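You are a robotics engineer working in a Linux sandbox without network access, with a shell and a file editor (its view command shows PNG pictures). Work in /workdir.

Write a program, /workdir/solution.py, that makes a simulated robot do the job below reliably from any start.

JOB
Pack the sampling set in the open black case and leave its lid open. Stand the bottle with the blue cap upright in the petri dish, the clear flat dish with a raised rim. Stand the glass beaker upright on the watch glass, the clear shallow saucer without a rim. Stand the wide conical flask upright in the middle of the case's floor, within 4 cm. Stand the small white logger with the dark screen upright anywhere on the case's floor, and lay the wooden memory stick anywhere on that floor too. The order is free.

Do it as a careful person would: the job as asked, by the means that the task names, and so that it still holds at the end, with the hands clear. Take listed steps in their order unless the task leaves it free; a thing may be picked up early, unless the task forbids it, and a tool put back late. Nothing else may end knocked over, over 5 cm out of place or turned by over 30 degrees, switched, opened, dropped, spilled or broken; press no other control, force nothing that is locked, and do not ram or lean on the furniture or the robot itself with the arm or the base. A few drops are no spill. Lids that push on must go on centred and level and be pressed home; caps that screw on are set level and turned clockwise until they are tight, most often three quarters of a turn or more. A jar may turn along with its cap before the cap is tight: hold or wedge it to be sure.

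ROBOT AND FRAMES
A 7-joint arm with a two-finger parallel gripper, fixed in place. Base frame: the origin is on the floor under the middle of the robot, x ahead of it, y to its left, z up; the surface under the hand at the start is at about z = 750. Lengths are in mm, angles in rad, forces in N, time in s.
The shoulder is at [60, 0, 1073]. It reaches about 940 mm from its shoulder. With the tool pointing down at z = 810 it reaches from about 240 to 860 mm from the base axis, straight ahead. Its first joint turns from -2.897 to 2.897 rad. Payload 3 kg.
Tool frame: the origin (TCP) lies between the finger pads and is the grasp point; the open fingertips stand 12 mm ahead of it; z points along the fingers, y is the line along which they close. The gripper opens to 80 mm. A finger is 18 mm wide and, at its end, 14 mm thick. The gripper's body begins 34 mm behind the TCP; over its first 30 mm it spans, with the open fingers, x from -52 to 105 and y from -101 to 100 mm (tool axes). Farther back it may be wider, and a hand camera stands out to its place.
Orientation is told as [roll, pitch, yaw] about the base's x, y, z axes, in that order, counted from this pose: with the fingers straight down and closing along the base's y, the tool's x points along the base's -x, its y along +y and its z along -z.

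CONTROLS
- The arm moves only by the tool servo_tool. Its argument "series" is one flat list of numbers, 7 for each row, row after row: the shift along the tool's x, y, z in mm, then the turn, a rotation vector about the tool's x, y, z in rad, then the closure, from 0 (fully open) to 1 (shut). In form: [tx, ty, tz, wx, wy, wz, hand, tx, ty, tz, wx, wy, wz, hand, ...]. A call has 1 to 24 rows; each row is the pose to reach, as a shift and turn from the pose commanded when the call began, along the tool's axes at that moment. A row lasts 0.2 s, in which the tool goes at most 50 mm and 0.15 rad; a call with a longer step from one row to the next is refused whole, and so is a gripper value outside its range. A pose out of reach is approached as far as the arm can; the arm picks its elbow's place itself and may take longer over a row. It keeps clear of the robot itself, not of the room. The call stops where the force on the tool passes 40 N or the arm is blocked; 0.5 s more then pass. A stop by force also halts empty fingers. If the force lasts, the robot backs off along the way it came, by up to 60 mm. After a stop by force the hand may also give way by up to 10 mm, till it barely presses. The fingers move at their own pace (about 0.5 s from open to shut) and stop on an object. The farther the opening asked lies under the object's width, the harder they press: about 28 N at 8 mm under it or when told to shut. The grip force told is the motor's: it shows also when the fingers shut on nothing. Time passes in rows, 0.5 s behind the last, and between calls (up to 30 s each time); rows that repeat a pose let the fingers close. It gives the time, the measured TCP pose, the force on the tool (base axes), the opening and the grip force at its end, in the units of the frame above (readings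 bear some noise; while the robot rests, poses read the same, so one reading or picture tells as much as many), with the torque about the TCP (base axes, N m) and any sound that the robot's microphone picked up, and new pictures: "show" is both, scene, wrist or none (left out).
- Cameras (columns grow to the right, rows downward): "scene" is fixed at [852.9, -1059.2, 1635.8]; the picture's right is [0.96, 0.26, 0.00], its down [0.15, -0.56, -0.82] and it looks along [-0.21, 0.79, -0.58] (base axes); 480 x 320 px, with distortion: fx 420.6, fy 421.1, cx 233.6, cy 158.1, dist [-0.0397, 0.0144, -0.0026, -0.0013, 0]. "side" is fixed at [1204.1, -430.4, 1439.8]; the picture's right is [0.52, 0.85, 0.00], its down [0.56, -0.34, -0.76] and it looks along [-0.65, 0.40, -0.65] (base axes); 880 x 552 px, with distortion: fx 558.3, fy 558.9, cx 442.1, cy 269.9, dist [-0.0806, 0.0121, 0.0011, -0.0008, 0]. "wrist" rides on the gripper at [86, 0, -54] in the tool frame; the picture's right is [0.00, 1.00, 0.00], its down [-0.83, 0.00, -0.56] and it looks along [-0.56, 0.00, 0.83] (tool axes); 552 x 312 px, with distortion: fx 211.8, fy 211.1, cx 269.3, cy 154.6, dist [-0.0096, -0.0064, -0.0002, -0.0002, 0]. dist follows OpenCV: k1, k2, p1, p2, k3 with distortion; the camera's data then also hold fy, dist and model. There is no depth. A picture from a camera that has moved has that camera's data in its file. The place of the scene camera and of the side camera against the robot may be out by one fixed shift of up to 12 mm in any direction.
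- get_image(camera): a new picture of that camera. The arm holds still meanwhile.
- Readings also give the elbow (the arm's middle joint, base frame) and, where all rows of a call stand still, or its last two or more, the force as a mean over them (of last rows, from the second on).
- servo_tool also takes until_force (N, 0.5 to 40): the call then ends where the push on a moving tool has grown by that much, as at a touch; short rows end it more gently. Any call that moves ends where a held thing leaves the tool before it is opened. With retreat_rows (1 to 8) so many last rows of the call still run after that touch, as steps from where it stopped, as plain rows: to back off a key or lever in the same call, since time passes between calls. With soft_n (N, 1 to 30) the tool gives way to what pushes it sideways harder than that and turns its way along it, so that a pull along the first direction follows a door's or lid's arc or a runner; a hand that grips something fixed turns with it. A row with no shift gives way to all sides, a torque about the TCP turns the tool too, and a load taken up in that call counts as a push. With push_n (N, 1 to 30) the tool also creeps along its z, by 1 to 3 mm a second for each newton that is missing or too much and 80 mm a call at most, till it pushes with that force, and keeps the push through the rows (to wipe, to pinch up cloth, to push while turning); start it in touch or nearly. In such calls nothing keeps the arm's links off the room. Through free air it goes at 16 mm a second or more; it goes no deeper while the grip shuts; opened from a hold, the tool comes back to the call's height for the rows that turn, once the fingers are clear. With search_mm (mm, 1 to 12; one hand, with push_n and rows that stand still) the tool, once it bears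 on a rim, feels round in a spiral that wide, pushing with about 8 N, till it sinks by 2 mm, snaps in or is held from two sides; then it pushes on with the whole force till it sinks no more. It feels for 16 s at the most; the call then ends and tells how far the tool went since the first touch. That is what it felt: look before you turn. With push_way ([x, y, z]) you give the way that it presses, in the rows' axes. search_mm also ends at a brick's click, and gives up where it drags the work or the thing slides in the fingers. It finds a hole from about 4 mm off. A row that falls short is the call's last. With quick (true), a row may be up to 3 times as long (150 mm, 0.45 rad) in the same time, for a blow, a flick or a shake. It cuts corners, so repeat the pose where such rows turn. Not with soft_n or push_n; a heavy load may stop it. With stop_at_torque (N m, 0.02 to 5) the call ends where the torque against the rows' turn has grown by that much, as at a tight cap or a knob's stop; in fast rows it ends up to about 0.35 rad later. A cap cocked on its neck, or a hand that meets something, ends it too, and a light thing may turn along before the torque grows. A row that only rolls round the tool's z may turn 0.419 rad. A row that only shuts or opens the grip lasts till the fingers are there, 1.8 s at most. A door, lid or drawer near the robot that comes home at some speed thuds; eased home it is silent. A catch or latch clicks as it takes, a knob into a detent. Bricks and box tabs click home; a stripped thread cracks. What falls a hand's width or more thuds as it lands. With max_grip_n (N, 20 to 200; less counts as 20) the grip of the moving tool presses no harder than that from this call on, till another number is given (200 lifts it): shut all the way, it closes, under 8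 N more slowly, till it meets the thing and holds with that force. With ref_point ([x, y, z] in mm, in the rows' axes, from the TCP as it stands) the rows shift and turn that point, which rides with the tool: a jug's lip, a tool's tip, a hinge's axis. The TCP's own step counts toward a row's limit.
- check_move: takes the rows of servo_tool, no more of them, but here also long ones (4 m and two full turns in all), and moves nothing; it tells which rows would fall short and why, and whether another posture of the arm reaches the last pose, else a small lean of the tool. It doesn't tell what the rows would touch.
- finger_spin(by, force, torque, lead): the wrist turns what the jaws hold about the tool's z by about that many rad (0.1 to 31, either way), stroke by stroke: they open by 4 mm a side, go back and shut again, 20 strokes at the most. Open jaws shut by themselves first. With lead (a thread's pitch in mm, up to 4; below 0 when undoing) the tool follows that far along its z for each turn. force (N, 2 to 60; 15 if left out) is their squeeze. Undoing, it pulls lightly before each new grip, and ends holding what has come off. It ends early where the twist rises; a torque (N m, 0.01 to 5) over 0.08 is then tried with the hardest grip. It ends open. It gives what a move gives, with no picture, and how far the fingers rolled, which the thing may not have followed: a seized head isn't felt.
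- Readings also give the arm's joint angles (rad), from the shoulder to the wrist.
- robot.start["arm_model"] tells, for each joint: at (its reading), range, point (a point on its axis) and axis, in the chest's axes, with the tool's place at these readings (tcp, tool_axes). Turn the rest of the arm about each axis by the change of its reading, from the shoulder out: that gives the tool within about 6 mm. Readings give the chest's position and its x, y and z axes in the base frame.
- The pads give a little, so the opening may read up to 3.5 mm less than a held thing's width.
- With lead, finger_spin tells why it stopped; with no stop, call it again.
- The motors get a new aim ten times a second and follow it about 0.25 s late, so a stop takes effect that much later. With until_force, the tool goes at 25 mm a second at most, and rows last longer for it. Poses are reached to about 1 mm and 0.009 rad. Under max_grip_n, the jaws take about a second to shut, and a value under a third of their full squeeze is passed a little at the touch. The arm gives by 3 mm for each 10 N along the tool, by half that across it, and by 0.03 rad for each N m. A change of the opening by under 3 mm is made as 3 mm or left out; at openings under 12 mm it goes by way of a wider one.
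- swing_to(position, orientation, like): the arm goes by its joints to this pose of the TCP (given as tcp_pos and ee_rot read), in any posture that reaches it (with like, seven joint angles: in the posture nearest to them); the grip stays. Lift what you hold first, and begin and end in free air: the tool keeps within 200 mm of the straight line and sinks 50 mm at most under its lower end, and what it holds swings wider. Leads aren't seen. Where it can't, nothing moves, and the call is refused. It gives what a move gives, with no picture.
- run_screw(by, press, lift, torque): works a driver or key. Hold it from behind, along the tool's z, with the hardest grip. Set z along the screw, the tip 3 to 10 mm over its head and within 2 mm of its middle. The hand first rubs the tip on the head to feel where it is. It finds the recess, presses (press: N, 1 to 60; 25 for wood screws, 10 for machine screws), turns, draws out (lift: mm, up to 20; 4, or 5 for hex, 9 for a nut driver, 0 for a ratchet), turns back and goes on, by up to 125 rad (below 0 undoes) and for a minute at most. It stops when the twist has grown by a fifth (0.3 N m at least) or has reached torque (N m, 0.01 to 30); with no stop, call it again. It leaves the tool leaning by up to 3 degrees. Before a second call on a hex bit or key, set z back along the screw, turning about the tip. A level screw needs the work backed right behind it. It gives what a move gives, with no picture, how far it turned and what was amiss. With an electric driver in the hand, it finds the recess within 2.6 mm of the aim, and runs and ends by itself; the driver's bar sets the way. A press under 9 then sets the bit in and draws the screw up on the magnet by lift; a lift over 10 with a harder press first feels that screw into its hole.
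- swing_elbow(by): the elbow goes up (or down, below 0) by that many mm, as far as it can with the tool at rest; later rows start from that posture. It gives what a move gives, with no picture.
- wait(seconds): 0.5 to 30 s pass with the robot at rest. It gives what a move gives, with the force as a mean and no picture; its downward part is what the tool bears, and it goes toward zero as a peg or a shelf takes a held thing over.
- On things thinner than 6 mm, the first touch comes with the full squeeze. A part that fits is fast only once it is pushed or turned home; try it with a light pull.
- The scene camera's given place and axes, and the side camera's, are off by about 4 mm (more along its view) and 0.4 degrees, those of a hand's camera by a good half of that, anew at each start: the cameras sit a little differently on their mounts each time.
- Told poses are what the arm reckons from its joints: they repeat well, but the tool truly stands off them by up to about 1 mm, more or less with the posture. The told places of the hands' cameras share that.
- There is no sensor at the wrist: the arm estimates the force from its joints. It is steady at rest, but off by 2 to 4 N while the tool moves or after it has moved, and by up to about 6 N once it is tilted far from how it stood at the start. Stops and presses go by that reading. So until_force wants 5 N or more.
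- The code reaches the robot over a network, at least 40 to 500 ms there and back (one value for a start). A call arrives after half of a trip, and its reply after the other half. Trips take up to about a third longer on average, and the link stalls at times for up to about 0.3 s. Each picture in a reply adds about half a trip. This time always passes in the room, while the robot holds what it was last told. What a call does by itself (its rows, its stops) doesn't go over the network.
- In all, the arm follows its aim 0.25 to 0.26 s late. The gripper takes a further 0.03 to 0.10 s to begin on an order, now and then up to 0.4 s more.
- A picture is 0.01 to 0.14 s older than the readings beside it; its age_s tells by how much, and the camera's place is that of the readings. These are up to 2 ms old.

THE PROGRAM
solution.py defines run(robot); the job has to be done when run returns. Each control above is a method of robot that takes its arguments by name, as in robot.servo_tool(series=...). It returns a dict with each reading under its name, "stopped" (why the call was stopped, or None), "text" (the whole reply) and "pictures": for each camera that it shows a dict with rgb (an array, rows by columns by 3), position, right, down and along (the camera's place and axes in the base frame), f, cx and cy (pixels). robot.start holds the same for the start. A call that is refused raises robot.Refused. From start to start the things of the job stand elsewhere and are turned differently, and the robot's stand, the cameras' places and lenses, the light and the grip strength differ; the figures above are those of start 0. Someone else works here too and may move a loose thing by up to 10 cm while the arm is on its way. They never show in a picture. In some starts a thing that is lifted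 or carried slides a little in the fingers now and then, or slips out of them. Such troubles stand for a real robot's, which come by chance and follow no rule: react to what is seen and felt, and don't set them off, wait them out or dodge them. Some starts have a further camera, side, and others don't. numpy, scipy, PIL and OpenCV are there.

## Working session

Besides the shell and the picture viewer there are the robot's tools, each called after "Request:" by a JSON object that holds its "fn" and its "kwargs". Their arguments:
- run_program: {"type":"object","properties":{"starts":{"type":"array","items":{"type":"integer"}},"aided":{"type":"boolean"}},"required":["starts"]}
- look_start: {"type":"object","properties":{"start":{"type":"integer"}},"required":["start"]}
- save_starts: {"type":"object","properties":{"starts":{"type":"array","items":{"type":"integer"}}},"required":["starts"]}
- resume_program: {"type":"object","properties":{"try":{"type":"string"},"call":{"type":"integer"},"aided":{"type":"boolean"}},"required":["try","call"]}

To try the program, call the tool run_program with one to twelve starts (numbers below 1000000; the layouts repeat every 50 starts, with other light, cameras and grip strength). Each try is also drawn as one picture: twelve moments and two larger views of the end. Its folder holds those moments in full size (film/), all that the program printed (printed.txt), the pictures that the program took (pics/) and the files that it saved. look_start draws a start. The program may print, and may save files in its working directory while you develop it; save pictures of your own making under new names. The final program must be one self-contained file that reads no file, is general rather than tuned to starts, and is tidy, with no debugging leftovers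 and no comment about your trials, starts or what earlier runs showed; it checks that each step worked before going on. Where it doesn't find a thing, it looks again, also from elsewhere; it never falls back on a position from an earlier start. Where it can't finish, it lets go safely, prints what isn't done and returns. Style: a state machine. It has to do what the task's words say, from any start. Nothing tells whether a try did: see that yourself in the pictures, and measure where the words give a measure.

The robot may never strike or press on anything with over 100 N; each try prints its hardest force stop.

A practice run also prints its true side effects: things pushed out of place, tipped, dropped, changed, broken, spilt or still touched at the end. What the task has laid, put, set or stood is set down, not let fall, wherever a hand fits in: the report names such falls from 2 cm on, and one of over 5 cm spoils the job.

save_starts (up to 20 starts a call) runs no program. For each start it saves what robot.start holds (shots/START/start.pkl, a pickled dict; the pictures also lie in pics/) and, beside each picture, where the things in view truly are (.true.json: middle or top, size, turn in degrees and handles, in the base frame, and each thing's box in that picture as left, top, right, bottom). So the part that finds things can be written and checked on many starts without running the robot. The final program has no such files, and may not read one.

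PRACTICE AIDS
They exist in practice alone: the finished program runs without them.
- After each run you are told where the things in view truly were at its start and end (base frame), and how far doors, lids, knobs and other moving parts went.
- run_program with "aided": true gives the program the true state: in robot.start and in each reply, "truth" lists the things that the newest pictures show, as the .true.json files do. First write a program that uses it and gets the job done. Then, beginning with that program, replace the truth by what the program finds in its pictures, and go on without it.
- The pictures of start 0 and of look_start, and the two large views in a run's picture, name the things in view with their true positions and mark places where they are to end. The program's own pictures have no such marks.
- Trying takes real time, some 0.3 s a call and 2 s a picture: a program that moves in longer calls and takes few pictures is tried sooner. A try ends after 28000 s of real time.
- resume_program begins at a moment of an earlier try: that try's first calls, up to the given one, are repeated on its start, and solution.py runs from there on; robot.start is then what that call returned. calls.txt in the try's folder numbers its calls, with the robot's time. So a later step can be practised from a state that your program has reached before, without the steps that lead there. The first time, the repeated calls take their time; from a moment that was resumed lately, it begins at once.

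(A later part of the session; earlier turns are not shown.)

```bash
cd /workdir && grep -n "def unlike_inside" -A22 solution.py; grep -n "unlike_inside" solution.py; sed -n 425p runs/032_start312/log.txt; grep -n "#" solution.py | grep -v -- "-----" | head -80
```

```text
831:def unlike_inside(inner, middle, outer):
832-    return np.abs(inner - outer)
833-
834-
835-BOTTLE_LOOKS = Looks([patch_clue("blue", 0.15, 0.35, 135, 22)], 1, 0.55,
836-                     (body(lathe((23.3, 116), (23.3, 141.3))), "blue", step_down(0.2)),
837-                     (body(lathe((34, 1), (35, 6), (35, 96)), 24), "tone", any_step(0.06)))
838-BEAKER_LOOKS = Looks([ring_clue(34.5, 94, ridge, 0.07)], 1, 0.55, (hoop(34.1, 93.3), "tone", line(0.08)),
839-                     (body(lathe((33.5, 0.5), (35.3, 88)), 24), "tone", any_step(0.06)))
840-FLASK_LOOKS = Looks([ring_clue(16.2, 143, ridge, 0.06), ring_clue(41.5, 3, unlike_inside, 0.05)], 1, 0.55,
841-                    (hoop(16.2, 143, 32), "tone", line(0.06)),
842-                    (body(lathe((41.5, 0), (41.2, 8.5), (19, 100)), 32), "tone", any_step(0.05)))
843-LOGGER_LOOKS = Looks([patch_clue("tone", 0.55, 0.8, 74, 14)], 12, 0.55,
844-                     (body(upright_slab(34, 37.3, 12, 38, -13.5, 13.5)), "tone", any_step(0.11)),
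845-                     (front(upright_slab(30, 34, 9.5, 38, -14)), "tone", step_up(0.2)))
846-STICK_LOOKS = Looks([patch_clue("wood", 0.15, 0.35, 8, 12)], 12, 0.5,
847-                    (body(rounded(11, 26.3, 3, 1.5, 9.5) - (0, 6.3, 0), 40), "wood", step_down(0.2)),
848-                    (body(grid([-6, 6], [20, 32], [3, 7]), 10), "tone", step_down(0.15)))
849-WHITE_STICK_LOOKS = Looks([patch_clue("tone", 0.55, 0.8, 7, 10)], 12, 0.62,
850-                          (body(rounded(9.5, 16.5, 3, 1.5, 7) - (0, 6, 0), 36), "tone", step_down(0.2)),
851-                          (body(grid([-6, 6], [10.5, 22.5], [2, 6]), 10), "tone", step_down(0.15)))
852-PETRI_LOOKS = Looks([ring_clue(44, 10, lighter_inside, 0.03)], 1, 0.35,
853-                    (body(lathe((44.3, 1.5), (44, 14))), "tone", step_down(0.03)), (hoop(43.5, 13), "tone", line(0.03)))
831:def unlike_inside(inner, middle, outer):
840:FLASK_LOOKS = Looks([ring_clue(16.2, 143, ridge, 0.06), ring_clue(41.5, 3, unlike_inside, 0.05)], 1, 0.55,
SUMMARY woo log bea1 bot1 fla27 679s calls252 push_box box; moved tool case 4 tNone @push_box box; moved petri dish 5 t0 @push_box box; moved tool case body 4 t0 @push_box box; moved tool case lid 6 tNone @push_box box; stop@hoist logger:stopped in row 6: the held thing left the tool; the commande; recover logger; relocate logger; stop@hoist beaker:stopped in row 5: the held thing left the tool; the commande; recover beaker; relocate beaker; slide@try_hold bottle [  0.6  -0.6 -18. ] true[  0.2  -1.1 -19. ]; release bottle; relocate bottle; slide@try_hold flask [  0.2  -0.6 -21.9] true[  1.4  -0.4 -20. ]; release flask; relocate flask
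306:# The workstation's frame lies on the bench at the computer's front left corner, y towards the wall.
328:# The case's frame lies on the bench under its middle, y towards the hinge.
1079:# The turns in which a toppled thing may have come to rest, its looks then, and the grips by which it is stood up.
1526:# A grip, its stance in the thing's frame, the swings that lead to it, and the stances of a short shift if it is one.
1826:# Stops of the hand's camera: what it aims at and from where, in the frame of the workstation, the case or a thing.
```

Request:
{"fn": "run_program", "kwargs": {"starts": [400,401,402,403,404,405,406,407,408,409,410,411], "aided": false}}

```text
start 400: the program ran to its end; ended at 262 s after 157 calls; force stops 0; side effects: none; picture: runs/033_start400/film.png
truly, at the start (base frame, mm): wooden memory stick middle [790.0, 216.0, 851.0], turned 116.0 degrees; tool case top [682.0, -260.0, 754.0], turned -44.0 degrees; room logger middle [930.0, 62.0, 884.0], turned 144.0 degrees; water bottle middle [466.0, 16.0, 818.0], turned -41.0 degrees; petri dish middle [664.0, -149.0, 761.0], turned 46.0 degrees; lab beaker middle [499.0, -83.0, 797.0], turned 38.0 degrees; watch glass middle [793.0, -274.0, 760.0], turned 47.0 degrees; conical flask middle [417.0, -426.0, 822.0], turned 178.0 degrees; cap middle [466.0, 16.0, 879.0], turned -41.0 degrees; ctrl key middle [536.0, 202.0, 771.0], slid to -0.0 (shut 0.0, open 3.0); fn key middle [553.0, 185.0, 771.0], slid to -0.0 (shut 0.0, open 3.0); shift key middle [549.0, 215.0, 771.0], slid to -0.0 (shut 0.0, open 3.0); alt key middle [570.0, 169.0, 771.0], slid to -0.0 (shut 0.0, open 3.0); backslash key middle [565.0, 201.0, 771.0], slid to -0.0 (shut 0.0, open 3.0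); letter z key middle [578.0, 187.0, 771.0], slid to -0.0 (shut 0.0, open 3.0); caps key middle [566.0, 226.0, 771.0], slid to -0.0 (shut 0.0, open 3.0)
truly, at the end (base frame, mm): wooden memory stick middle [580.0, -253.0, 759.0], turned 17.0 degrees; tool case top [682.0, -260.0, 754.0], turned -44.0 degrees; room logger middle [626.0, -319.0, 792.0], turned 121.0 degrees; water bottle middle [661.0, -152.0, 826.0], turned -115.0 degrees; petri dish middle [664.0, -149.0, 761.0], turned 46.0 degrees; lab beaker middle [798.0, -275.0, 811.0], turned -30.0 degrees; watch glass middle [800.0, -275.0, 759.0], turned 49.0 degrees; conical flask middle [657.0, -245.0, 826.0], turned -151.0 degrees; logger key middle [626.0, -319.0, 831.0], slid to -0.0 (shut 0.0, open 2.0); cap middle [661.0, -152.0, 886.0], turned -115.0 degrees; small black box middle [711.0, -302.0, 796.0], turned -114.0 degrees; tool case lid middle [777.0, -161.0, 933.0], turned to 100.0 degrees (shut 0.0, open 100.0); black box lid middle [726.0, -309.0, 798.0], turned -114.0 degrees; tool case middle [682.0, -260.0, 770.0], turned -44.0 degrees; vial cap middle [780.0, -421.0, 782.0], turned -45.0 degrees; vial cap middle [811.0, -391.0, 782.0], turned -45.0 degrees
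truly, parts that move: ctrl key slides from 0 (shut) to 3 (open) mm: -0 at the start, -0 to -0 on the way, -0 at the end; fn key slides from 0 (shut) to 3 (open) mm: -0 at the start, -0 to -0 on the way, -0 at the end; shift key slides from 0 (shut) to 3 (open) mm: -0 at the start, -0 to -0 on the way, -0 at the end; alt key slides from 0 (shut) to 3 (open) mm: -0 at the start, -0 to -0 on the way, -0 at the end; backslash key slides from 0 (shut) to 3 (open) mm: -0 at the start, -0 to -0 on the way, -0 at the end; letter z key slides from 0 (shut) to 3 (open) mm: -0 at the start, -0 to -0 on the way, -0 at the end; caps key slides from 0 (shut) to 3 (open) mm: -0 at the start, -0 to -0 on the way, -0 at the end; tool case lid turns from 0 (shut) to 100 (open) degrees: 100 at the start, 100 to 100 on the way, 100 at the end
All five things are packed.

start 401: the program ran to its end; ended at 273 s after 159 calls; force stops 0; side effects: none; picture: runs/033_start401/film.png
truly, at the start (base frame, mm): wooden memory stick middle [435.0, 613.0, 851.0], turned -150.0 degrees; tool case top [601.0, 72.0, 754.0], turned 95.0 degrees; room logger middle [653.0, 617.0, 884.0], turned -167.0 degrees; water bottle middle [398.0, 90.0, 818.0], turned 151.0 degrees; petri dish middle [542.0, -24.0, 761.0], turned -175.0 degrees; lab beaker middle [319.0, 225.0, 797.0], turned 11.0 degrees; watch glass middle [525.0, 155.0, 759.0], turned -175.0 degrees; conical flask middle [500.0, -181.0, 822.0], turned 38.0 degrees; space key middle [355.0, 424.0, 771.0], slid to -0.0 (shut 0.0, open 3.0); letter n key middle [371.0, 444.0, 771.0], slid to -0.0 (shut 0.0, open 3.0); letter b key middle [352.0, 443.0, 771.0], slid to -0.0 (shut 0.0, open 3.0); letter m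 key middle [390.0, 444.0, 771.0], slid to -0.0 (shut 0.0, open 3.0); second alt key middle [426.0, 426.0, 771.0], slid to -0.0 (shut 0.0, open 3.0); letter v key middle [333.0, 443.0, 771.0], slid to -0.0 (shut 0.0, open 3.0); comma key middle [409.0, 445.0, 771.0], slid to -0.0 (shut 0.0, open 3.0); letter c key middle [314.0, 442.0, 771.0], slid to -0.0 (shut 0.0, open 3.0)
truly, at the end (base frame, mm): wooden memory stick middle [674.0, -2.0, 759.0], turned -115.0 degrees; tool case top [601.0, 72.0, 754.0], turned 95.0 degrees; room logger middle [658.0, 157.0, 792.0], turned -100.0 degrees; water bottle middle [543.0, -25.0, 826.0], turned -99.0 degrees; petri dish middle [542.0, -24.0, 761.0], turned -175.0 degrees; lab beaker middle [524.0, 156.0, 811.0], turned -99.0 degrees; watch glass middle [525.0, 155.0, 759.0], turned -175.0 degrees; conical flask middle [602.0, 71.0, 826.0], turned 74.0 degrees; logger key middle [658.0, 157.0, 831.0], slid to -0.0 (shut 0.0, open 2.0); cap middle [543.0, -25.0, 886.0], turned -99.0 degrees; small black box middle [745.0, 221.0, 792.0], turned -85.0 degrees; black box lid middle [761.0, 222.0, 794.0], turned -85.0 degrees; tool case lid middle [463.0, 59.0, 933.0], turned to 100.0 degrees (shut 0.0, open 100.0); vial cap middle [850.0, 154.0, 782.0], turned 0.0 degrees; tool case middle [601.0, 72.0, 770.0], turned 95.0 degrees; vial cap middle [850.0, 197.0, 782.0], turned 0.0 degrees
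truly, parts that move: space key slides from 0 (shut) to 3 (open) mm: -0 at the start, -0 to -0 on the way, -0 at the end; letter n key slides from 0 (shut) to 3 (open) mm: -0 at the start, -0 to -0 on the way, -0 at the end; letter b key slides from 0 (shut) to 3 (open) mm: -0 at the start, -0 to -0 on the way, -0 at the end; letter m key slides from 0 (shut) to 3 (open) mm: -0 at the start, -0 to -0 on the way, -0 at the end; second alt key slides from 0 (shut) to 3 (open) mm: -0 at the start, -0 to -0 on the way, -0 at the end; letter v key slides from 0 (shut) to 3 (open) mm: -0 at the start, -0 to -0 on the way, -0 at the end; comma key slides from 0 (shut) to 3 (open) mm: -0 at the start, -0 to -0 on the way, -0 at the end; letter c key slides from 0 (shut) to 3 (open) mm: -0 at the start, -0 to -0 on the way, -0 at the end
All five things are packed.

start 402: the program ran to its end; ended at 270 s after 157 calls; force stops 0; side effects: none; picture: runs/033_start402/film.png
truly, at the start (base frame, mm): wooden memory stick middle [361.0, 668.0, 851.0], turned -155.0 degrees; tool case top [597.0, 202.0, 754.0], turned 99.0 degrees; room logger middle [613.0, 722.0, 884.0], turned -12.0 degrees; water bottle middle [371.0, 141.0, 818.0], turned -93.0 degrees; petri dish middle [544.0, 103.0, 761.0], turned -171.0 degrees; lab beaker middle [358.0, 253.0, 797.0], turned 133.0 degrees; watch glass middle [516.0, 281.0, 759.0], turned -171.0 degrees; conical flask middle [395.0, -69.0, 822.0], turned -111.0 degrees; tool case lid middle [461.0, 181.0, 933.0], turned to 100.0 degrees (shut 0.0, open 100.0); cap middle [371.0, 141.0, 879.0], turned -93.0 degrees; 10 mm spanner middle [447.0, 128.0, 753.0], turned -72.0 degrees; tool case middle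 [597.0, 202.0, 770.0], turned 99.0 degrees; black box lid middle [642.0, 263.0, 789.0], turned -86.0 degrees; small black box middle [643.0, 264.0, 777.0], turned -86.0 degrees
truly, at the end (base frame, mm): wooden memory stick middle [657.0, 129.0, 759.0], turned -156.0 degrees; tool case top [597.0, 202.0, 754.0], turned 99.0 degrees; room logger middle [609.0, 122.0, 792.0], turned 128.0 degrees; water bottle middle [544.0, 102.0, 826.0], turned 141.0 degrees; petri dish middle [544.0, 103.0, 761.0], turned -171.0 degrees; lab beaker middle [513.0, 281.0, 811.0], turned -5.0 degrees; watch glass middle [516.0, 281.0, 759.0], turned -171.0 degrees; conical flask middle [572.0, 200.0, 826.0], turned -37.0 degrees; black box lid middle [656.0, 267.0, 789.0], turned -81.0 degrees; logger key middle [609.0, 122.0, 831.0], slid to -0.0 (shut 0.0, open 2.0); cap middle [544.0, 102.0, 886.0], turned 141.0 degrees; tool case lid middle [460.0, 181.0, 933.0], turned to 100.0 degrees (shut 0.0, open 100.0); small black box middle [655.0, 267.0, 777.0], turned -81.0 degrees; vial cap middle [800.0, 247.0, 782.0], turned 0.0 degrees; vial cap middle [800.0, 204.0, 782.0], turned 0.0 degrees; tool case middle [597.0, 202.0, 770.0], turned 99.0 degrees
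truly, parts that move: tool case lid turns from 0 (shut) to 100 (open) degrees: 100 at the start, 100 to 100 on the way, 100 at the end; space key slides from 0 (shut) to 3 (open) mm: -0 at the start, -0 to -0 on the way, -0 at the end; second alt key slides from 0 (shut) to 3 (open) mm: -0 at the start, -0 to -0 on the way, -0 at the end; sys key slides from 0 (shut) to 3 (open) mm: -0 at the start, -0 to -0 on the way, -0 at the end; menu key slides from 0 (shut) to 3 (open) mm: -0 at the start, -0 to -0 on the way, -0 at the end; letter n key slides from 0 (shut) to 3 (open) mm: -0 at the start, -0 to -0 on the way, -0 at the end; logger key slides from 0 (shut) to 2 (open) mm: -0 at the start, -0 to -0 on the way, -0 at the end; monitor screen turns from 0 (shut) to 14 (open) degrees: -0 at the start, -0.1 to -0 on the way, -0.1 at the end
All five things are packed.

start 403: the program ran to its end; ended at 246 s after 156 calls; force stops 0; side effects: none; picture: runs/033_start403/film.png
truly, at the start (base frame, mm): wooden memory stick middle [729.0, 195.0, 851.0], turned -57.0 degrees; tool case top [544.0, -233.0, 754.0], turned -135.0 degrees; room logger middle [912.0, 28.0, 884.0], turned 9.0 degrees; water bottle middle [344.0, -161.0, 818.0], turned -96.0 degrees; petri dish middle [656.0, -218.0, 761.0], turned -45.0 degrees; lab beaker middle [360.0, -7.0, 797.0], turned 82.0 degrees; watch glass middle [529.0, -345.0, 759.0], turned -45.0 degrees; conical flask middle [302.0, -404.0, 822.0], turned 56.0 degrees; cap middle [344.0, -161.0, 879.0], turned -96.0 degrees
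truly, at the end (base frame, mm): wooden memory stick middle [566.0, -144.0, 759.0], turned -105.0 degrees; tool case top [544.0, -233.0, 754.0], turned -135.0 degrees; room logger middle [464.0, -246.0, 792.0], turned 105.0 degrees; water bottle middle [652.0, -219.0, 826.0], turned 99.0 degrees; petri dish middle [656.0, -218.0, 761.0], turned -45.0 degrees; lab beaker middle [528.0, -344.0, 811.0], turned -87.0 degrees; watch glass middle [529.0, -345.0, 759.0], turned -45.0 degrees; conical flask middle [545.0, -235.0, 826.0], turned 132.0 degrees; logger key middle [464.0, -246.0, 831.0], slid to -0.0 (shut 0.0, open 2.0); cap middle [652.0, -219.0, 886.0], turned 99.0 degrees; tool case lid middle [642.0, -331.0, 933.0], turned to 100.0 degrees (shut 0.0, open 100.0); tool case middle [544.0, -233.0, 770.0], turned -135.0 degrees; small black box middle [686.0, -307.0, 792.0], turned -135.0 degrees; black box lid middle [695.0, -315.0, 793.0], turned -135.0 degrees; second ctrl key middle [654.0, 21.0, 771.0], slid to -0.0 (shut 0.0, open 3.0); left key middle [675.0, 2.0, 771.0], slid to -0.0 (shut 0.0, open 3.0)
truly, parts that move: tool case lid turns from 0 (shut) to 100 (open) degrees: 100 at the start, 100 to 100 on the way, 100 at the end; second alt key slides from 0 (shut) to 3 (open) mm: -0 at the start, -0 to -0 on the way, -0 at the end; space key slides from 0 (shut) to 3 (open) mm: -0 at the start, -0 to -0 on the way, -0 at the end; sys key slides from 0 (shut) to 3 (open) mm: -0 at the start, -0 to -0 on the way, -0 at the end; menu key slides from 0 (shut) to 3 (open) mm: -0 at the start, -0 to -0 on the way, -0 at the end; second ctrl key slides from 0 (shut) to 3 (open) mm: -0 at the start, -0 to -0 on the way, -0 at the end; pad zero key slides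 from 0 (shut) to 3 (open) mm: -0 at the start, -0 to -0 on the way, -0 at the end; logger key slides from 0 (shut) to 2 (open) mm: -0 at the start, -0 to -0 on the way, -0 at the end
All five things are packed.

start 404: the program ran to its end; ended at 205 s after 131 calls; force stops 0; side effects: none; picture: runs/033_start404/film.png
truly, at the start (base frame, mm): wooden memory stick middle [727.0, 205.0, 851.0], turned 148.0 degrees; tool case top [544.0, -233.0, 754.0], turned -135.0 degrees; room logger middle [916.0, 34.0, 884.0], turned 22.0 degrees; water bottle middle [385.0, -128.0, 818.0], turned -110.0 degrees; petri dish middle [656.0, -218.0, 761.0], turned -45.0 degrees; lab beaker middle [471.0, -16.0, 797.0], turned -81.0 degrees; watch glass middle [529.0, -345.0, 759.0], turned -45.0 degrees; conical flask middle [259.0, -438.0, 822.0], turned -100.0 degrees; cap middle [385.0, -128.0, 879.0], turned -110.0 degrees; tool case lid middle [642.0, -331.0, 933.0], turned to 100.0 degrees (shut 0.0, open 100.0); menu key middle [637.0, 38.0, 771.0], slid to -0.0 (shut 0.0, open 3.0); sys key middle [620.0, 54.0, 771.0], slid to -0.0 (shut 0.0, open 3.0); second ctrl key middle [654.0, 21.0, 771.0], slid to -0.0 (shut 0.0, open 3.0); second alt key middle [603.0, 70.0, 771.0], slid to -0.0 (shut 0.0, open 3.0); left key middle [675.0, 2.0, 771.0], slid to -0.0 (shut 0.0, open 3.0); second shift key middle [657.0, 45.0, 771.0], slid to -0.0 (shut 0.0, open 3.0)
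truly, at the end (base frame, mm): wooden memory stick middle [567.0, -143.0, 759.0], turned 75.0 degrees; tool case top [544.0, -233.0, 754.0], turned -135.0 degrees; room logger middle [464.0, -245.0, 792.0], turned 105.0 degrees; water bottle middle [657.0, -218.0, 826.0], turned 86.0 degrees; petri dish middle [656.0, -218.0, 761.0], turned -45.0 degrees; lab beaker middle [530.0, -348.0, 811.0], turned 133.0 degrees; watch glass middle [529.0, -345.0, 759.0], turned -45.0 degrees; conical flask middle [546.0, -234.0, 826.0], turned -25.0 degrees; logger key middle [464.0, -245.0, 831.0], slid to -0.0 (shut 0.0, open 2.0); cap middle [657.0, -218.0, 886.0], turned 86.0 degrees; tool case lid middle [642.0, -331.0, 933.0], turned to 100.0 degrees (shut 0.0, open 100.0); tool case middle [544.0, -233.0, 770.0], turned -135.0 degrees; 10 mm spanner middle [682.0, -295.0, 842.0], turned 47.0 degrees; small black box middle [686.0, -307.0, 792.0], turned -135.0 degrees; black box lid middle [695.0, -315.0, 793.0], turned -135.0 degrees; second ctrl key middle [654.0, 21.0, 771.0], slid to -0.0 (shut 0.0, open 3.0)
truly, parts that move: tool case lid turns from 0 (shut) to 100 (open) degrees: 100 at the start, 100 to 100 on the way, 100 at the end; menu key slides from 0 (shut) to 3 (open) mm: -0 at the start, -0 to -0 on the way, -0 at the end; sys key slides from 0 (shut) to 3 (open) mm: -0 at the start, -0 to -0 on the way, -0 at the end; second ctrl key slides from 0 (shut) to 3 (open) mm: -0 at the start, -0 to -0 on the way, -0 at the end; second alt key slides from 0 (shut) to 3 (open) mm: -0 at the start, -0 to -0 on the way, -0 at the end; left key slides from 0 (shut) to 3 (open) mm: -0 at the start, -0 to -0 on the way, -0 at the end; second shift key slides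 from 0 (shut) to 3 (open) mm: -0 at the start, -0 to -0 on the way, -0 at the end; space key slides from 0 (shut) to 3 (open) mm: -0 at the start, -0 to -0 on the way, -0 at the end
All five things are packed.

start 405: the program ran to its end; ended at 296 s after 156 calls; force stops 0; side effects: none; picture: runs/033_start405/film.png
truly, at the start (base frame, mm): wooden memory stick middle [399.0, 678.0, 851.0], turned 13.0 degrees; tool case top [673.0, 137.0, 754.0], turned 99.0 degrees; room logger middle [627.0, 643.0, 884.0], turned 180.0 degrees; water bottle middle [358.0, 135.0, 818.0], turned -25.0 degrees; petri dish middle [620.0, 38.0, 761.0], turned -171.0 degrees; lab beaker middle [366.0, 281.0, 797.0], turned 2.0 degrees; watch glass middle [592.0, 216.0, 759.0], turned -171.0 degrees; conical flask middle [384.0, -230.0, 822.0], turned 86.0 degrees; space key middle [355.0, 424.0, 771.0], slid to -0.0 (shut 0.0, open 3.0); letter n key middle [371.0, 444.0, 771.0], slid to -0.0 (shut 0.0, open 3.0); letter m key middle [390.0, 444.0, 771.0], slid to -0.0 (shut 0.0, open 3.0); letter b key middle [352.0, 443.0, 771.0], slid to -0.0 (shut 0.0, open 3.0); comma key middle [409.0, 445.0, 771.0], slid to -0.0 (shut 0.0, open 3.0); letter j key middle [380.0, 463.0, 771.0], slid to -0.0 (shut 0.0, open 3.0); letter h key middle [361.0, 462.0, 771.0], slid to -0.0 (shut 0.0, open 3.0); letter v key middle [333.0, 443.0, 771.0], slid to -0.0 (shut 0.0, open 3.0)
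truly, at the end (base frame, mm): wooden memory stick middle [703.0, 44.0, 759.0], turned 9.0 degrees; tool case top [673.0, 137.0, 754.0], turned 99.0 degrees; room logger middle [749.0, 67.0, 792.0], turned -96.0 degrees; water bottle middle [621.0, 38.0, 826.0], turned -88.0 degrees; petri dish middle [620.0, 38.0, 761.0], turned -171.0 degrees; lab beaker middle [593.0, 218.0, 811.0], turned -110.0 degrees; watch glass middle [592.0, 216.0, 759.0], turned -171.0 degrees; conical flask middle [665.0, 138.0, 826.0], turned 95.0 degrees; logger key middle [749.0, 67.0, 831.0], slid to -0.0 (shut 0.0, open 2.0); black box lid middle [761.0, 211.0, 797.0], turned -86.0 degrees; small black box middle [743.0, 209.0, 796.0], turned -84.0 degrees; cap middle [621.0, 38.0, 886.0], turned -88.0 degrees; tool case lid middle [536.0, 116.0, 933.0], turned to 100.0 degrees (shut 0.0, open 100.0); vial cap middle [850.0, 154.0, 782.0], turned 0.0 degrees; vial cap middle [850.0, 197.0, 782.0], turned 0.0 degrees; vial cap middle [893.0, 154.0, 782.0], turned 0.0 degrees
truly, parts that move: space key slides from 0 (shut) to 3 (open) mm: -0 at the start, -0 to -0 on the way, -0 at the end; letter n key slides from 0 (shut) to 3 (open) mm: -0 at the start, -0 to -0 on the way, -0 at the end; letter m key slides from 0 (shut) to 3 (open) mm: -0 at the start, -0 to -0 on the way, -0 at the end; letter b key slides from 0 (shut) to 3 (open) mm: -0 at the start, -0 to -0 on the way, -0 at the end; comma key slides from 0 (shut) to 3 (open) mm: -0 at the start, -0 to -0 on the way, -0 at the end; letter j key slides from 0 (shut) to 3 (open) mm: -0 at the start, -0 to -0 on the way, -0 at the end; letter h key slides from 0 (shut) to 3 (open) mm: -0 at the start, -0 to -0 on the way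, -0 at the end; letter v key slides from 0 (shut) to 3 (open) mm: -0 at the start, -0 to -0 on the way, -0 at the end
All five things are packed.

start 406: the program ran to its end; ended at 254 s after 163 calls; force stops 0; side effects: none; picture: runs/033_start406/film.png
truly, at the start (base frame, mm): wooden memory stick middle [643.0, 560.0, 851.0], turned 177.0 degrees; tool case top [709.0, 34.0, 754.0], turned -104.0 degrees; room logger middle [715.0, 566.0, 884.0], turned -151.0 degrees; water bottle middle [470.0, 118.0, 818.0], turned -102.0 degrees; petri dish middle [797.0, 104.0, 761.0], turned -14.0 degrees; lab beaker middle [406.0, 225.0, 797.0], turned 19.0 degrees; watch glass middle [753.0, -70.0, 759.0], turned -14.0 degrees; conical flask middle [365.0, -109.0, 822.0], turned 171.0 degrees; cap middle [470.0, 118.0, 879.0], turned -102.0 degrees; tool case middle [709.0, 34.0, 770.0], turned -104.0 degrees; tool case lid middle [843.0, 0.0, 933.0], turned to 100.0 degrees (shut 0.0, open 100.0)
truly, at the end (base frame, mm): wooden memory stick middle [668.0, 63.0, 759.0], turned -175.0 degrees; tool case top [709.0, 34.0, 754.0], turned -104.0 degrees; room logger middle [661.0, -37.0, 792.0], turned 91.0 degrees; water bottle middle [797.0, 100.0, 826.0], turned -102.0 degrees; petri dish middle [797.0, 104.0, 761.0], turned -14.0 degrees; lab beaker middle [752.0, -71.0, 811.0], turned 15.0 degrees; watch glass middle [753.0, -70.0, 759.0], turned -14.0 degrees; conical flask middle [734.0, 26.0, 826.0], turned 22.0 degrees; logger key middle [661.0, -37.0, 831.0], slid to -0.0 (shut 0.0, open 2.0); cap middle [797.0, 100.0, 886.0], turned -102.0 degrees; tool case lid middle [843.0, 0.0, 933.0], turned to 100.0 degrees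 (shut 0.0, open 100.0); tool case middle [709.0, 34.0, 770.0], turned -104.0 degrees; small black box middle [785.0, 222.0, 815.0], turned -92.0 degrees; black box lid middle [801.0, 221.0, 816.0], turned -91.0 degrees; 10 mm spanner middle [863.0, 46.0, 753.0], turned 79.0 degrees; vial cap middle [900.0, 104.0, 782.0], turned 0.0 degrees
truly, parts that move: tool case lid turns from 0 (shut) to 100 (open) degrees: 100 at the start, 100 to 100 on the way, 100 at the end; space key slides from 0 (shut) to 3 (open) mm: -0 at the start, -0 to -0 on the way, -0 at the end; second alt key slides from 0 (shut) to 3 (open) mm: -0 at the start, -0 to -0 on the way, -0 at the end; sys key slides from 0 (shut) to 3 (open) mm: -0 at the start, -0 to -0 on the way, -0 at the end; alt key slides from 0 (shut) to 3 (open) mm: -0 at the start, -0 to -0 on the way, -0 at the end; menu key slides from 0 (shut) to 3 (open) mm: -0 at the start, -0 to -0 on the way, -0 at the end; letter n key slides from 0 (shut) to 3 (open) mm: -0 at the start, -0 to -0 on the way, -0 at the end; letter m key slides from 0 (shut) to 3 (open) mm: -0 at the start, -0 to -0 on the way, -0 at the end
All five things are packed.

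start 407: the program ran to its end; ended at 257 s after 132 calls; force stops 0; side effects: none; picture: runs/033_start407/film.png
truly, at the start (base frame, mm): wooden memory stick middle [759.0, 166.0, 851.0], turned 143.0 degrees; tool case top [576.0, -317.0, 754.0], turned -136.0 degrees; room logger middle [912.0, 42.0, 884.0], turned 83.0 degrees; water bottle middle [337.0, -165.0, 818.0], turned -156.0 degrees; petri dish middle [688.0, -303.0, 761.0], turned -46.0 degrees; lab beaker middle [448.0, -43.0, 797.0], turned 50.0 degrees; watch glass middle [558.0, -428.0, 759.0], turned -46.0 degrees; conical flask middle [219.0, -235.0, 822.0], turned -159.0 degrees; cap middle [337.0, -165.0, 879.0], turned -156.0 degrees
truly, at the end (base frame, mm): wooden memory stick middle [599.0, -227.0, 759.0], turned 59.0 degrees; tool case top [576.0, -316.0, 754.0], turned -136.0 degrees; room logger middle [484.0, -363.0, 792.0], turned 134.0 degrees; water bottle middle [337.0, -165.0, 818.0], turned -156.0 degrees; petri dish middle [688.0, -303.0, 761.0], turned -46.0 degrees; lab beaker middle [558.0, -427.0, 811.0], turned -76.0 degrees; watch glass middle [558.0, -428.0, 759.0], turned -46.0 degrees; conical flask middle [569.0, -314.0, 826.0], turned -105.0 degrees; tool case lid middle [672.0, -416.0, 933.0], turned to 100.0 degrees (shut 0.0, open 100.0); small black box middle [660.0, -320.0, 814.0], turned -132.0 degrees; black box lid middle [673.0, -332.0, 817.0], turned -133.0 degrees; logger key middle [484.0, -363.0, 831.0], slid to -0.0 (shut 0.0, open 2.0); tool case middle [576.0, -316.0, 770.0], turned -136.0 degrees; 10 mm spanner middle [721.0, -384.0, 753.0], turned 49.0 degrees; cap middle [337.0, -165.0, 879.0], turned -156.0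 degrees; vial cap middle [781.0, -432.0, 782.0], turned -45.0 degrees
truly, parts that move: second alt key slides from 0 (shut) to 3 (open) mm: -0 at the start, -0 to -0 on the way, -0 at the end; sys key slides from 0 (shut) to 3 (open) mm: -0 at the start, -0 to -0 on the way, -0 at the end; space key slides from 0 (shut) to 3 (open) mm: -0 at the start, -0 to -0 on the way, -0 at the end; menu key slides from 0 (shut) to 3 (open) mm: -0 at the start, -0 to -0 on the way, -0 at the end; second ctrl key slides from 0 (shut) to 3 (open) mm: -0 at the start, -0 to -0 on the way, -0 at the end; comma key slides from 0 (shut) to 3 (open) mm: -0 at the start, -0 to -0 on the way, -0 at the end; letter m key slides from 0 (shut) to 3 (open) mm: -0 at the start, -0 to -0 on the way, -0 at the end; tool case lid turns from 0 (shut) to 100 (open) degrees: 100 at the start, 100 to 100 on the way, 100 at the end
Not done: bottle

start 408: the program ran to its end; ended at 237 s after 151 calls; force stops 0; side effects: none; picture: runs/033_start408/film.png
truly, at the start (base frame, mm): wooden memory stick middle [374.0, 680.0, 851.0], turned -8.0 degrees; tool case top [600.0, 170.0, 754.0], turned -90.0 degrees; room logger middle [647.0, 623.0, 884.0], turned -17.0 degrees; water bottle middle [399.0, 56.0, 818.0], turned -84.0 degrees; petri dish middle [668.0, 260.0, 761.0], turned 0.0 degrees; lab beaker middle [318.0, 245.0, 797.0], turned -25.0 degrees; watch glass middle [668.0, 80.0, 759.0], turned 0.0 degrees; conical flask middle [354.0, -112.0, 822.0], turned -85.0 degrees; cap middle [399.0, 56.0, 879.0], turned -84.0 degrees; tool case lid middle [738.0, 170.0, 933.0], turned to 100.0 degrees (shut 0.0, open 100.0); tool case middle [600.0, 170.0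, 770.0], turned -90.0 degrees; 10 mm spanner middle [740.0, 224.0, 842.0], turned 92.0 degrees; menu key middle [474.0, 427.0, 771.0], slid to -0.0 (shut 0.0, open 3.0); second ctrl key middle [498.0, 428.0, 771.0], slid to -0.0 (shut 0.0, open 3.0); sys key middle [450.0, 426.0, 771.0], slid to -0.0 (shut 0.0, open 3.0); left key middle [526.0, 428.0, 771.0], slid to -0.0 (shut 0.0, open 3.0)
truly, at the end (base frame, mm): wooden memory stick middle [537.0, 250.0, 759.0], turned 45.0 degrees; tool case top [600.0, 170.0, 754.0], turned -90.0 degrees; room logger middle [569.0, 74.0, 792.0], turned 0.0 degrees; water bottle middle [667.0, 260.0, 826.0], turned 144.0 degrees; petri dish middle [668.0, 260.0, 761.0], turned 0.0 degrees; lab beaker middle [670.0, 79.0, 811.0], turned 145.0 degrees; watch glass middle [668.0, 80.0, 759.0], turned 0.0 degrees; conical flask middle [594.0, 167.0, 826.0], turned -55.0 degrees; cap middle [667.0, 260.0, 886.0], turned 144.0 degrees; logger key middle [569.0, 74.0, 831.0], slid to -0.0 (shut 0.0, open 2.0); tool case lid middle [738.0, 170.0, 933.0], turned to 100.0 degrees (shut 0.0, open 100.0); tool case middle [600.0, 170.0, 770.0], turned -90.0 degrees; 10 mm spanner middle [740.0, 224.0, 842.0], turned 92.0 degrees; small black box middle [752.0, 218.0, 792.0], turned -90.0 degrees; black box lid middle [764.0, 218.0, 793.0], turned -90.0 degrees; second ctrl key middle [498.0, 428.0, 771.0], slid to -0.0 (shut 0.0, open 3.0)
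truly, parts that move: tool case lid turns from 0 (shut) to 100 (open) degrees: 100 at the start, 100 to 100 on the way, 100 at the end; menu key slides from 0 (shut) to 3 (open) mm: -0 at the start, -0 to -0 on the way, -0 at the end; second ctrl key slides from 0 (shut) to 3 (open) mm: -0 at the start, -0 to -0 on the way, -0 at the end; sys key slides from 0 (shut) to 3 (open) mm: -0 at the start, -0 to -0 on the way, -0 at the end; left key slides from 0 (shut) to 3 (open) mm: -0 at the start, -0 to -0 on the way, -0 at the end; chromatograph standby key slides from 0 (shut) to 2 (open) mm: -0 at the start, -0 to -0 on the way, -0 at the end; second alt key slides from 0 (shut) to 3 (open) mm: -0 at the start, -0 to -0 on the way, -0 at the end; space key slides from 0 (shut) to 3 (open) mm: -0 at the start, -0 to -0 on the way, -0 at the end
All five things are packed.

start 409: the program ran to its end; ended at 219 s after 138 calls; force stops 0; side effects: none; picture: runs/033_start409/film.png
truly, at the start (base frame, mm): wooden memory stick middle [724.0, 208.0, 851.0], turned -69.0 degrees; tool case top [544.0, -233.0, 754.0], turned -135.0 degrees; room logger middle [944.0, 77.0, 884.0], turned -57.0 degrees; water bottle middle [257.0, -235.0, 818.0], turned 22.0 degrees; petri dish middle [656.0, -217.0, 761.0], turned -45.0 degrees; lab beaker middle [409.0, 40.0, 797.0], turned -179.0 degrees; watch glass middle [529.0, -345.0, 759.0], turned -45.0 degrees; conical flask middle [305.0, -498.0, 822.0], turned 173.0 degrees; chromatograph standby key middle [237.0, 319.0, 1163.0], slid to -0.0 (shut 0.0, open 2.0); ctrl key middle [465.0, 202.0, 771.0], slid to -0.0 (shut 0.0, open 3.0); shift key middle [478.0, 216.0, 771.0], slid to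 -0.0 (shut 0.0, open 3.0); caps key middle [495.0, 226.0, 771.0], slid to -0.0 (shut 0.0, open 3.0); tab key middle [506.0, 241.0, 771.0], slid to -0.0 (shut 0.0, open 3.0); backslash key middle [494.0, 201.0, 771.0], slid to -0.0 (shut 0.0, open 3.0); fn key middle [482.0, 185.0, 771.0], slid to -0.0 (shut 0.0, open 3.0); backtick key middle [516.0, 258.0, 771.0], slid to -0.0 (shut 0.0, open 3.0)
truly, at the end (base frame, mm): wooden memory stick middle [567.0, -144.0, 759.0], turned -105.0 degrees; tool case top [544.0, -233.0, 754.0], turned -135.0 degrees; room logger middle [454.0, -280.0, 792.0], turned -45.0 degrees; water bottle middle [655.0, -217.0, 826.0], turned -158.0 degrees; petri dish middle [656.0, -217.0, 761.0], turned -45.0 degrees; lab beaker middle [527.0, -344.0, 811.0], turned -29.0 degrees; watch glass middle [529.0, -345.0, 759.0], turned -45.0 degrees; conical flask middle [538.0, -230.0, 826.0], turned 158.0 degrees; logger key middle [454.0, -280.0, 831.0], slid to -0.0 (shut 0.0, open 2.0); cap middle [655.0, -217.0, 886.0], turned -158.0 degrees; tool case lid middle [642.0, -330.0, 933.0], turned to 100.0 degrees (shut 0.0, open 100.0); tool case middle [544.0, -233.0, 770.0], turned -135.0 degrees; small black box middle [686.0, -307.0, 792.0], turned -135.0 degrees; black box lid middle [695.0, -315.0, 793.0], turned -135.0 degrees; second ctrl key middle [654.0, 21.0, 771.0], slid to -0.0 (shut 0.0, open 3.0); left key middle [675.0, 2.0, 771.0], slid to -0.0 (shut 0.0, open 3.0)
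truly, parts that move: chromatograph standby key slides from 0 (shut) to 2 (open) mm: -0 at the start, -0 to -0 on the way, -0 at the end; ctrl key slides from 0 (shut) to 3 (open) mm: -0 at the start, -0 to -0 on the way, -0 at the end; shift key slides from 0 (shut) to 3 (open) mm: -0 at the start, -0 to -0 on the way, -0 at the end; caps key slides from 0 (shut) to 3 (open) mm: -0 at the start, -0 to -0 on the way, -0 at the end; tab key slides from 0 (shut) to 3 (open) mm: -0 at the start, -0 to -0 on the way, -0 at the end; backslash key slides from 0 (shut) to 3 (open) mm: -0 at the start, -0 to -0 on the way, -0 at the end; fn key slides from 0 (shut) to 3 (open) mm: -0 at the start, -0 to -0 on the way, -0 at the end; backtick key slides from 0 (shut) to 3 (open) mm: -0 at the start, -0 to -0 on the way, -0 at the end
All five things are packed.

start 410: the program ran to its end; ended at 272 s after 133 calls; force stops 0; side effects: none; picture: runs/033_start410/film.png
truly, at the start (base frame, mm): wooden memory stick middle [765.0, 200.0, 851.0], turned -123.0 degrees; tool case top [580.0, -268.0, 754.0], turned -135.0 degrees; room logger middle [815.0, 97.0, 884.0], turned -55.0 degrees; water bottle middle [419.0, -160.0, 818.0], turned 129.0 degrees; petri dish middle [691.0, -253.0, 761.0], turned -45.0 degrees; lab beaker middle [508.0, -65.0, 797.0], turned -8.0 degrees; watch glass middle [564.0, -380.0, 759.0], turned -45.0 degrees; conical flask middle [305.0, -500.0, 822.0], turned -66.0 degrees; chromatograph standby key middle [272.0, 284.0, 1163.0], slid to -0.0 (shut 0.0, open 2.0); chromatograph cool key middle [254.0, 302.0, 1163.0], slid to -0.0 (shut 0.0, open 2.0); chromatograph plus key middle [262.0, 294.0, 974.0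], slid to -0.0 (shut 0.0, open 2.0); chromatograph stop key middle [237.0, 319.0, 1163.0], slid to -0.0 (shut 0.0, open 2.0); chromatograph minus key middle [230.0, 326.0, 974.0], slid to -0.0 (shut 0.0, open 2.0); chromatograph start key middle [220.0, 336.0, 1163.0], slid to -0.0 (shut 0.0, open 2.0); ctrl key middle [501.0, 166.0, 771.0], slid to -0.0 (shut 0.0, open 3.0); shift key middle [514.0, 180.0, 771.0], slid to -0.0 (shut 0.0, open 3.0)
truly, at the end (base frame, mm): wooden memory stick middle [591.0, -191.0, 759.0], turned 90.0 degrees; tool case top [580.0, -268.0, 754.0], turned -135.0 degrees; room logger middle [489.0, -292.0, 792.0], turned -105.0 degrees; water bottle middle [689.0, -254.0, 826.0], turned -36.0 degrees; petri dish middle [692.0, -253.0, 761.0], turned -45.0 degrees; lab beaker middle [565.0, -382.0, 811.0], turned 138.0 degrees; watch glass middle [564.0, -380.0, 759.0], turned -45.0 degrees; conical flask middle [579.0, -269.0, 826.0], turned -21.0 degrees; logger key middle [489.0, -292.0, 831.0], slid to -0.0 (shut 0.0, open 2.0); cap middle [689.0, -254.0, 886.0], turned -36.0 degrees; tool case lid middle [677.0, -366.0, 933.0], turned to 100.0 degrees (shut 0.0, open 100.0); tool case middle [580.0, -268.0, 770.0], turned -135.0 degrees; 10 mm spanner middle [717.0, -330.0, 842.0], turned 47.0 degrees; small black box middle [722.0, -342.0, 792.0], turned -135.0 degrees; black box lid middle [730.0, -350.0, 793.0], turned -135.0 degrees; second ctrl key middle [690.0, -14.0, 771.0], slid to -0.0 (shut 0.0, open 3.0)
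truly, parts that move: chromatograph standby key slides from 0 (shut) to 2 (open) mm: -0 at the start, -0 to -0 on the way, -0 at the end; chromatograph cool key slides from 0 (shut) to 2 (open) mm: -0 at the start, -0 to -0 on the way, -0 at the end; chromatograph plus key slides from 0 (shut) to 2 (open) mm: -0 at the start, -0 to -0 on the way, -0 at the end; chromatograph stop key slides from 0 (shut) to 2 (open) mm: -0 at the start, -0 to -0 on the way, -0 at the end; chromatograph minus key slides from 0 (shut) to 2 (open) mm: -0 at the start, -0 to -0 on the way, -0 at the end; chromatograph start key slides from 0 (shut) to 2 (open) mm: -0 at the start, -0 to -0 on the way, -0 at the end; ctrl key slides from 0 (shut) to 3 (open) mm: -0 at the start, -0 to -0 on the way, -0 at the end; shift key slides from 0 (shut) to 3 (open) mm: -0 at the start, -0 to -0 on the way, -0 at the end
All five things are packed.

start 411: the program ran to its end; ended at 245 s after 146 calls; force stops 0; side effects: none; picture: runs/033_start411/film.png
truly, at the start (base frame, mm): wooden memory stick middle [764.0, 171.0, 851.0], turned 114.0 degrees; tool case top [601.0, -274.0, 754.0], turned 45.0 degrees; room logger middle [872.0, 47.0, 884.0], turned -21.0 degrees; water bottle middle [324.0, -177.0, 818.0], turned 35.0 degrees; petri dish middle [489.0, -290.0, 761.0], turned 135.0 degrees; lab beaker middle [459.0, -23.0, 797.0], turned 177.0 degrees; watch glass middle [617.0, -163.0, 759.0], turned 135.0 degrees; conical flask middle [222.0, -392.0, 822.0], turned 99.0 degrees; cap middle [324.0, -177.0, 879.0], turned 35.0 degrees; tool case lid middle [503.0, -177.0, 933.0], turned to 100.0 degrees (shut 0.0, open 100.0); 10 mm spanner middle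 [453.0, -198.0, 753.0], turned -126.0 degrees; tool case middle [601.0, -274.0, 770.0], turned 45.0 degrees
truly, at the end (base frame, mm): wooden memory stick middle [579.0, -365.0, 759.0], turned -135.0 degrees; tool case top [601.0, -274.0, 754.0], turned 45.0 degrees; room logger middle [681.0, -241.0, 792.0], turned 90.0 degrees; water bottle middle [492.0, -291.0, 826.0], turned 109.0 degrees; petri dish middle [489.0, -290.0, 761.0], turned 135.0 degrees; lab beaker middle [616.0, -162.0, 811.0], turned -28.0 degrees; watch glass middle [617.0, -163.0, 759.0], turned 135.0 degrees; conical flask middle [603.0, -275.0, 826.0], turned 114.0 degrees; logger key middle [681.0, -241.0, 831.0], slid to -0.0 (shut 0.0, open 2.0); cap middle [492.0, -291.0, 886.0], turned 109.0 degrees; small black box middle [757.0, -372.0, 791.0], turned -141.0 degrees; tool case lid middle [503.0, -177.0, 933.0], turned to 100.0 degrees (shut 0.0, open 100.0); black box lid middle [761.0, -377.0, 781.0], turned -141.0 degrees; vial cap middle [777.0, -428.0, 782.0], turned -46.0 degrees; tool case middle [601.0, -274.0, 770.0], turned 45.0 degrees; vial cap middle [777.0, -489.0, 782.0], turned -44.0 degrees
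truly, parts that move: tool case lid turns from 0 (shut) to 100 (open) degrees: 100 at the start, 100 to 100 on the way, 100 at the end; chromatograph standby key slides from 0 (shut) to 2 (open) mm: -0 at the start, -0 to -0 on the way, -0 at the end; second alt key slides from 0 (shut) to 3 (open) mm: -0 at the start, -0 to -0 on the way, -0 at the end; space key slides from 0 (shut) to 3 (open) mm: -0 at the start, -0 to -0 on the way, -0 at the end; sys key slides from 0 (shut) to 3 (open) mm: -0 at the start, -0 to -0 on the way, -0 at the end; menu key slides from 0 (shut) to 3 (open) mm: -0 at the start, -0 to -0 on the way, -0 at the end; comma key slides from 0 (shut) to 3 (open) mm: -0 at the start, -0 to -0 on the way, -0 at the end; letter m key slides from 0 (shut) to 3 (open) mm: -0 at the start, -0 to -0 on the way, -0 at the end
All five things are packed.
```

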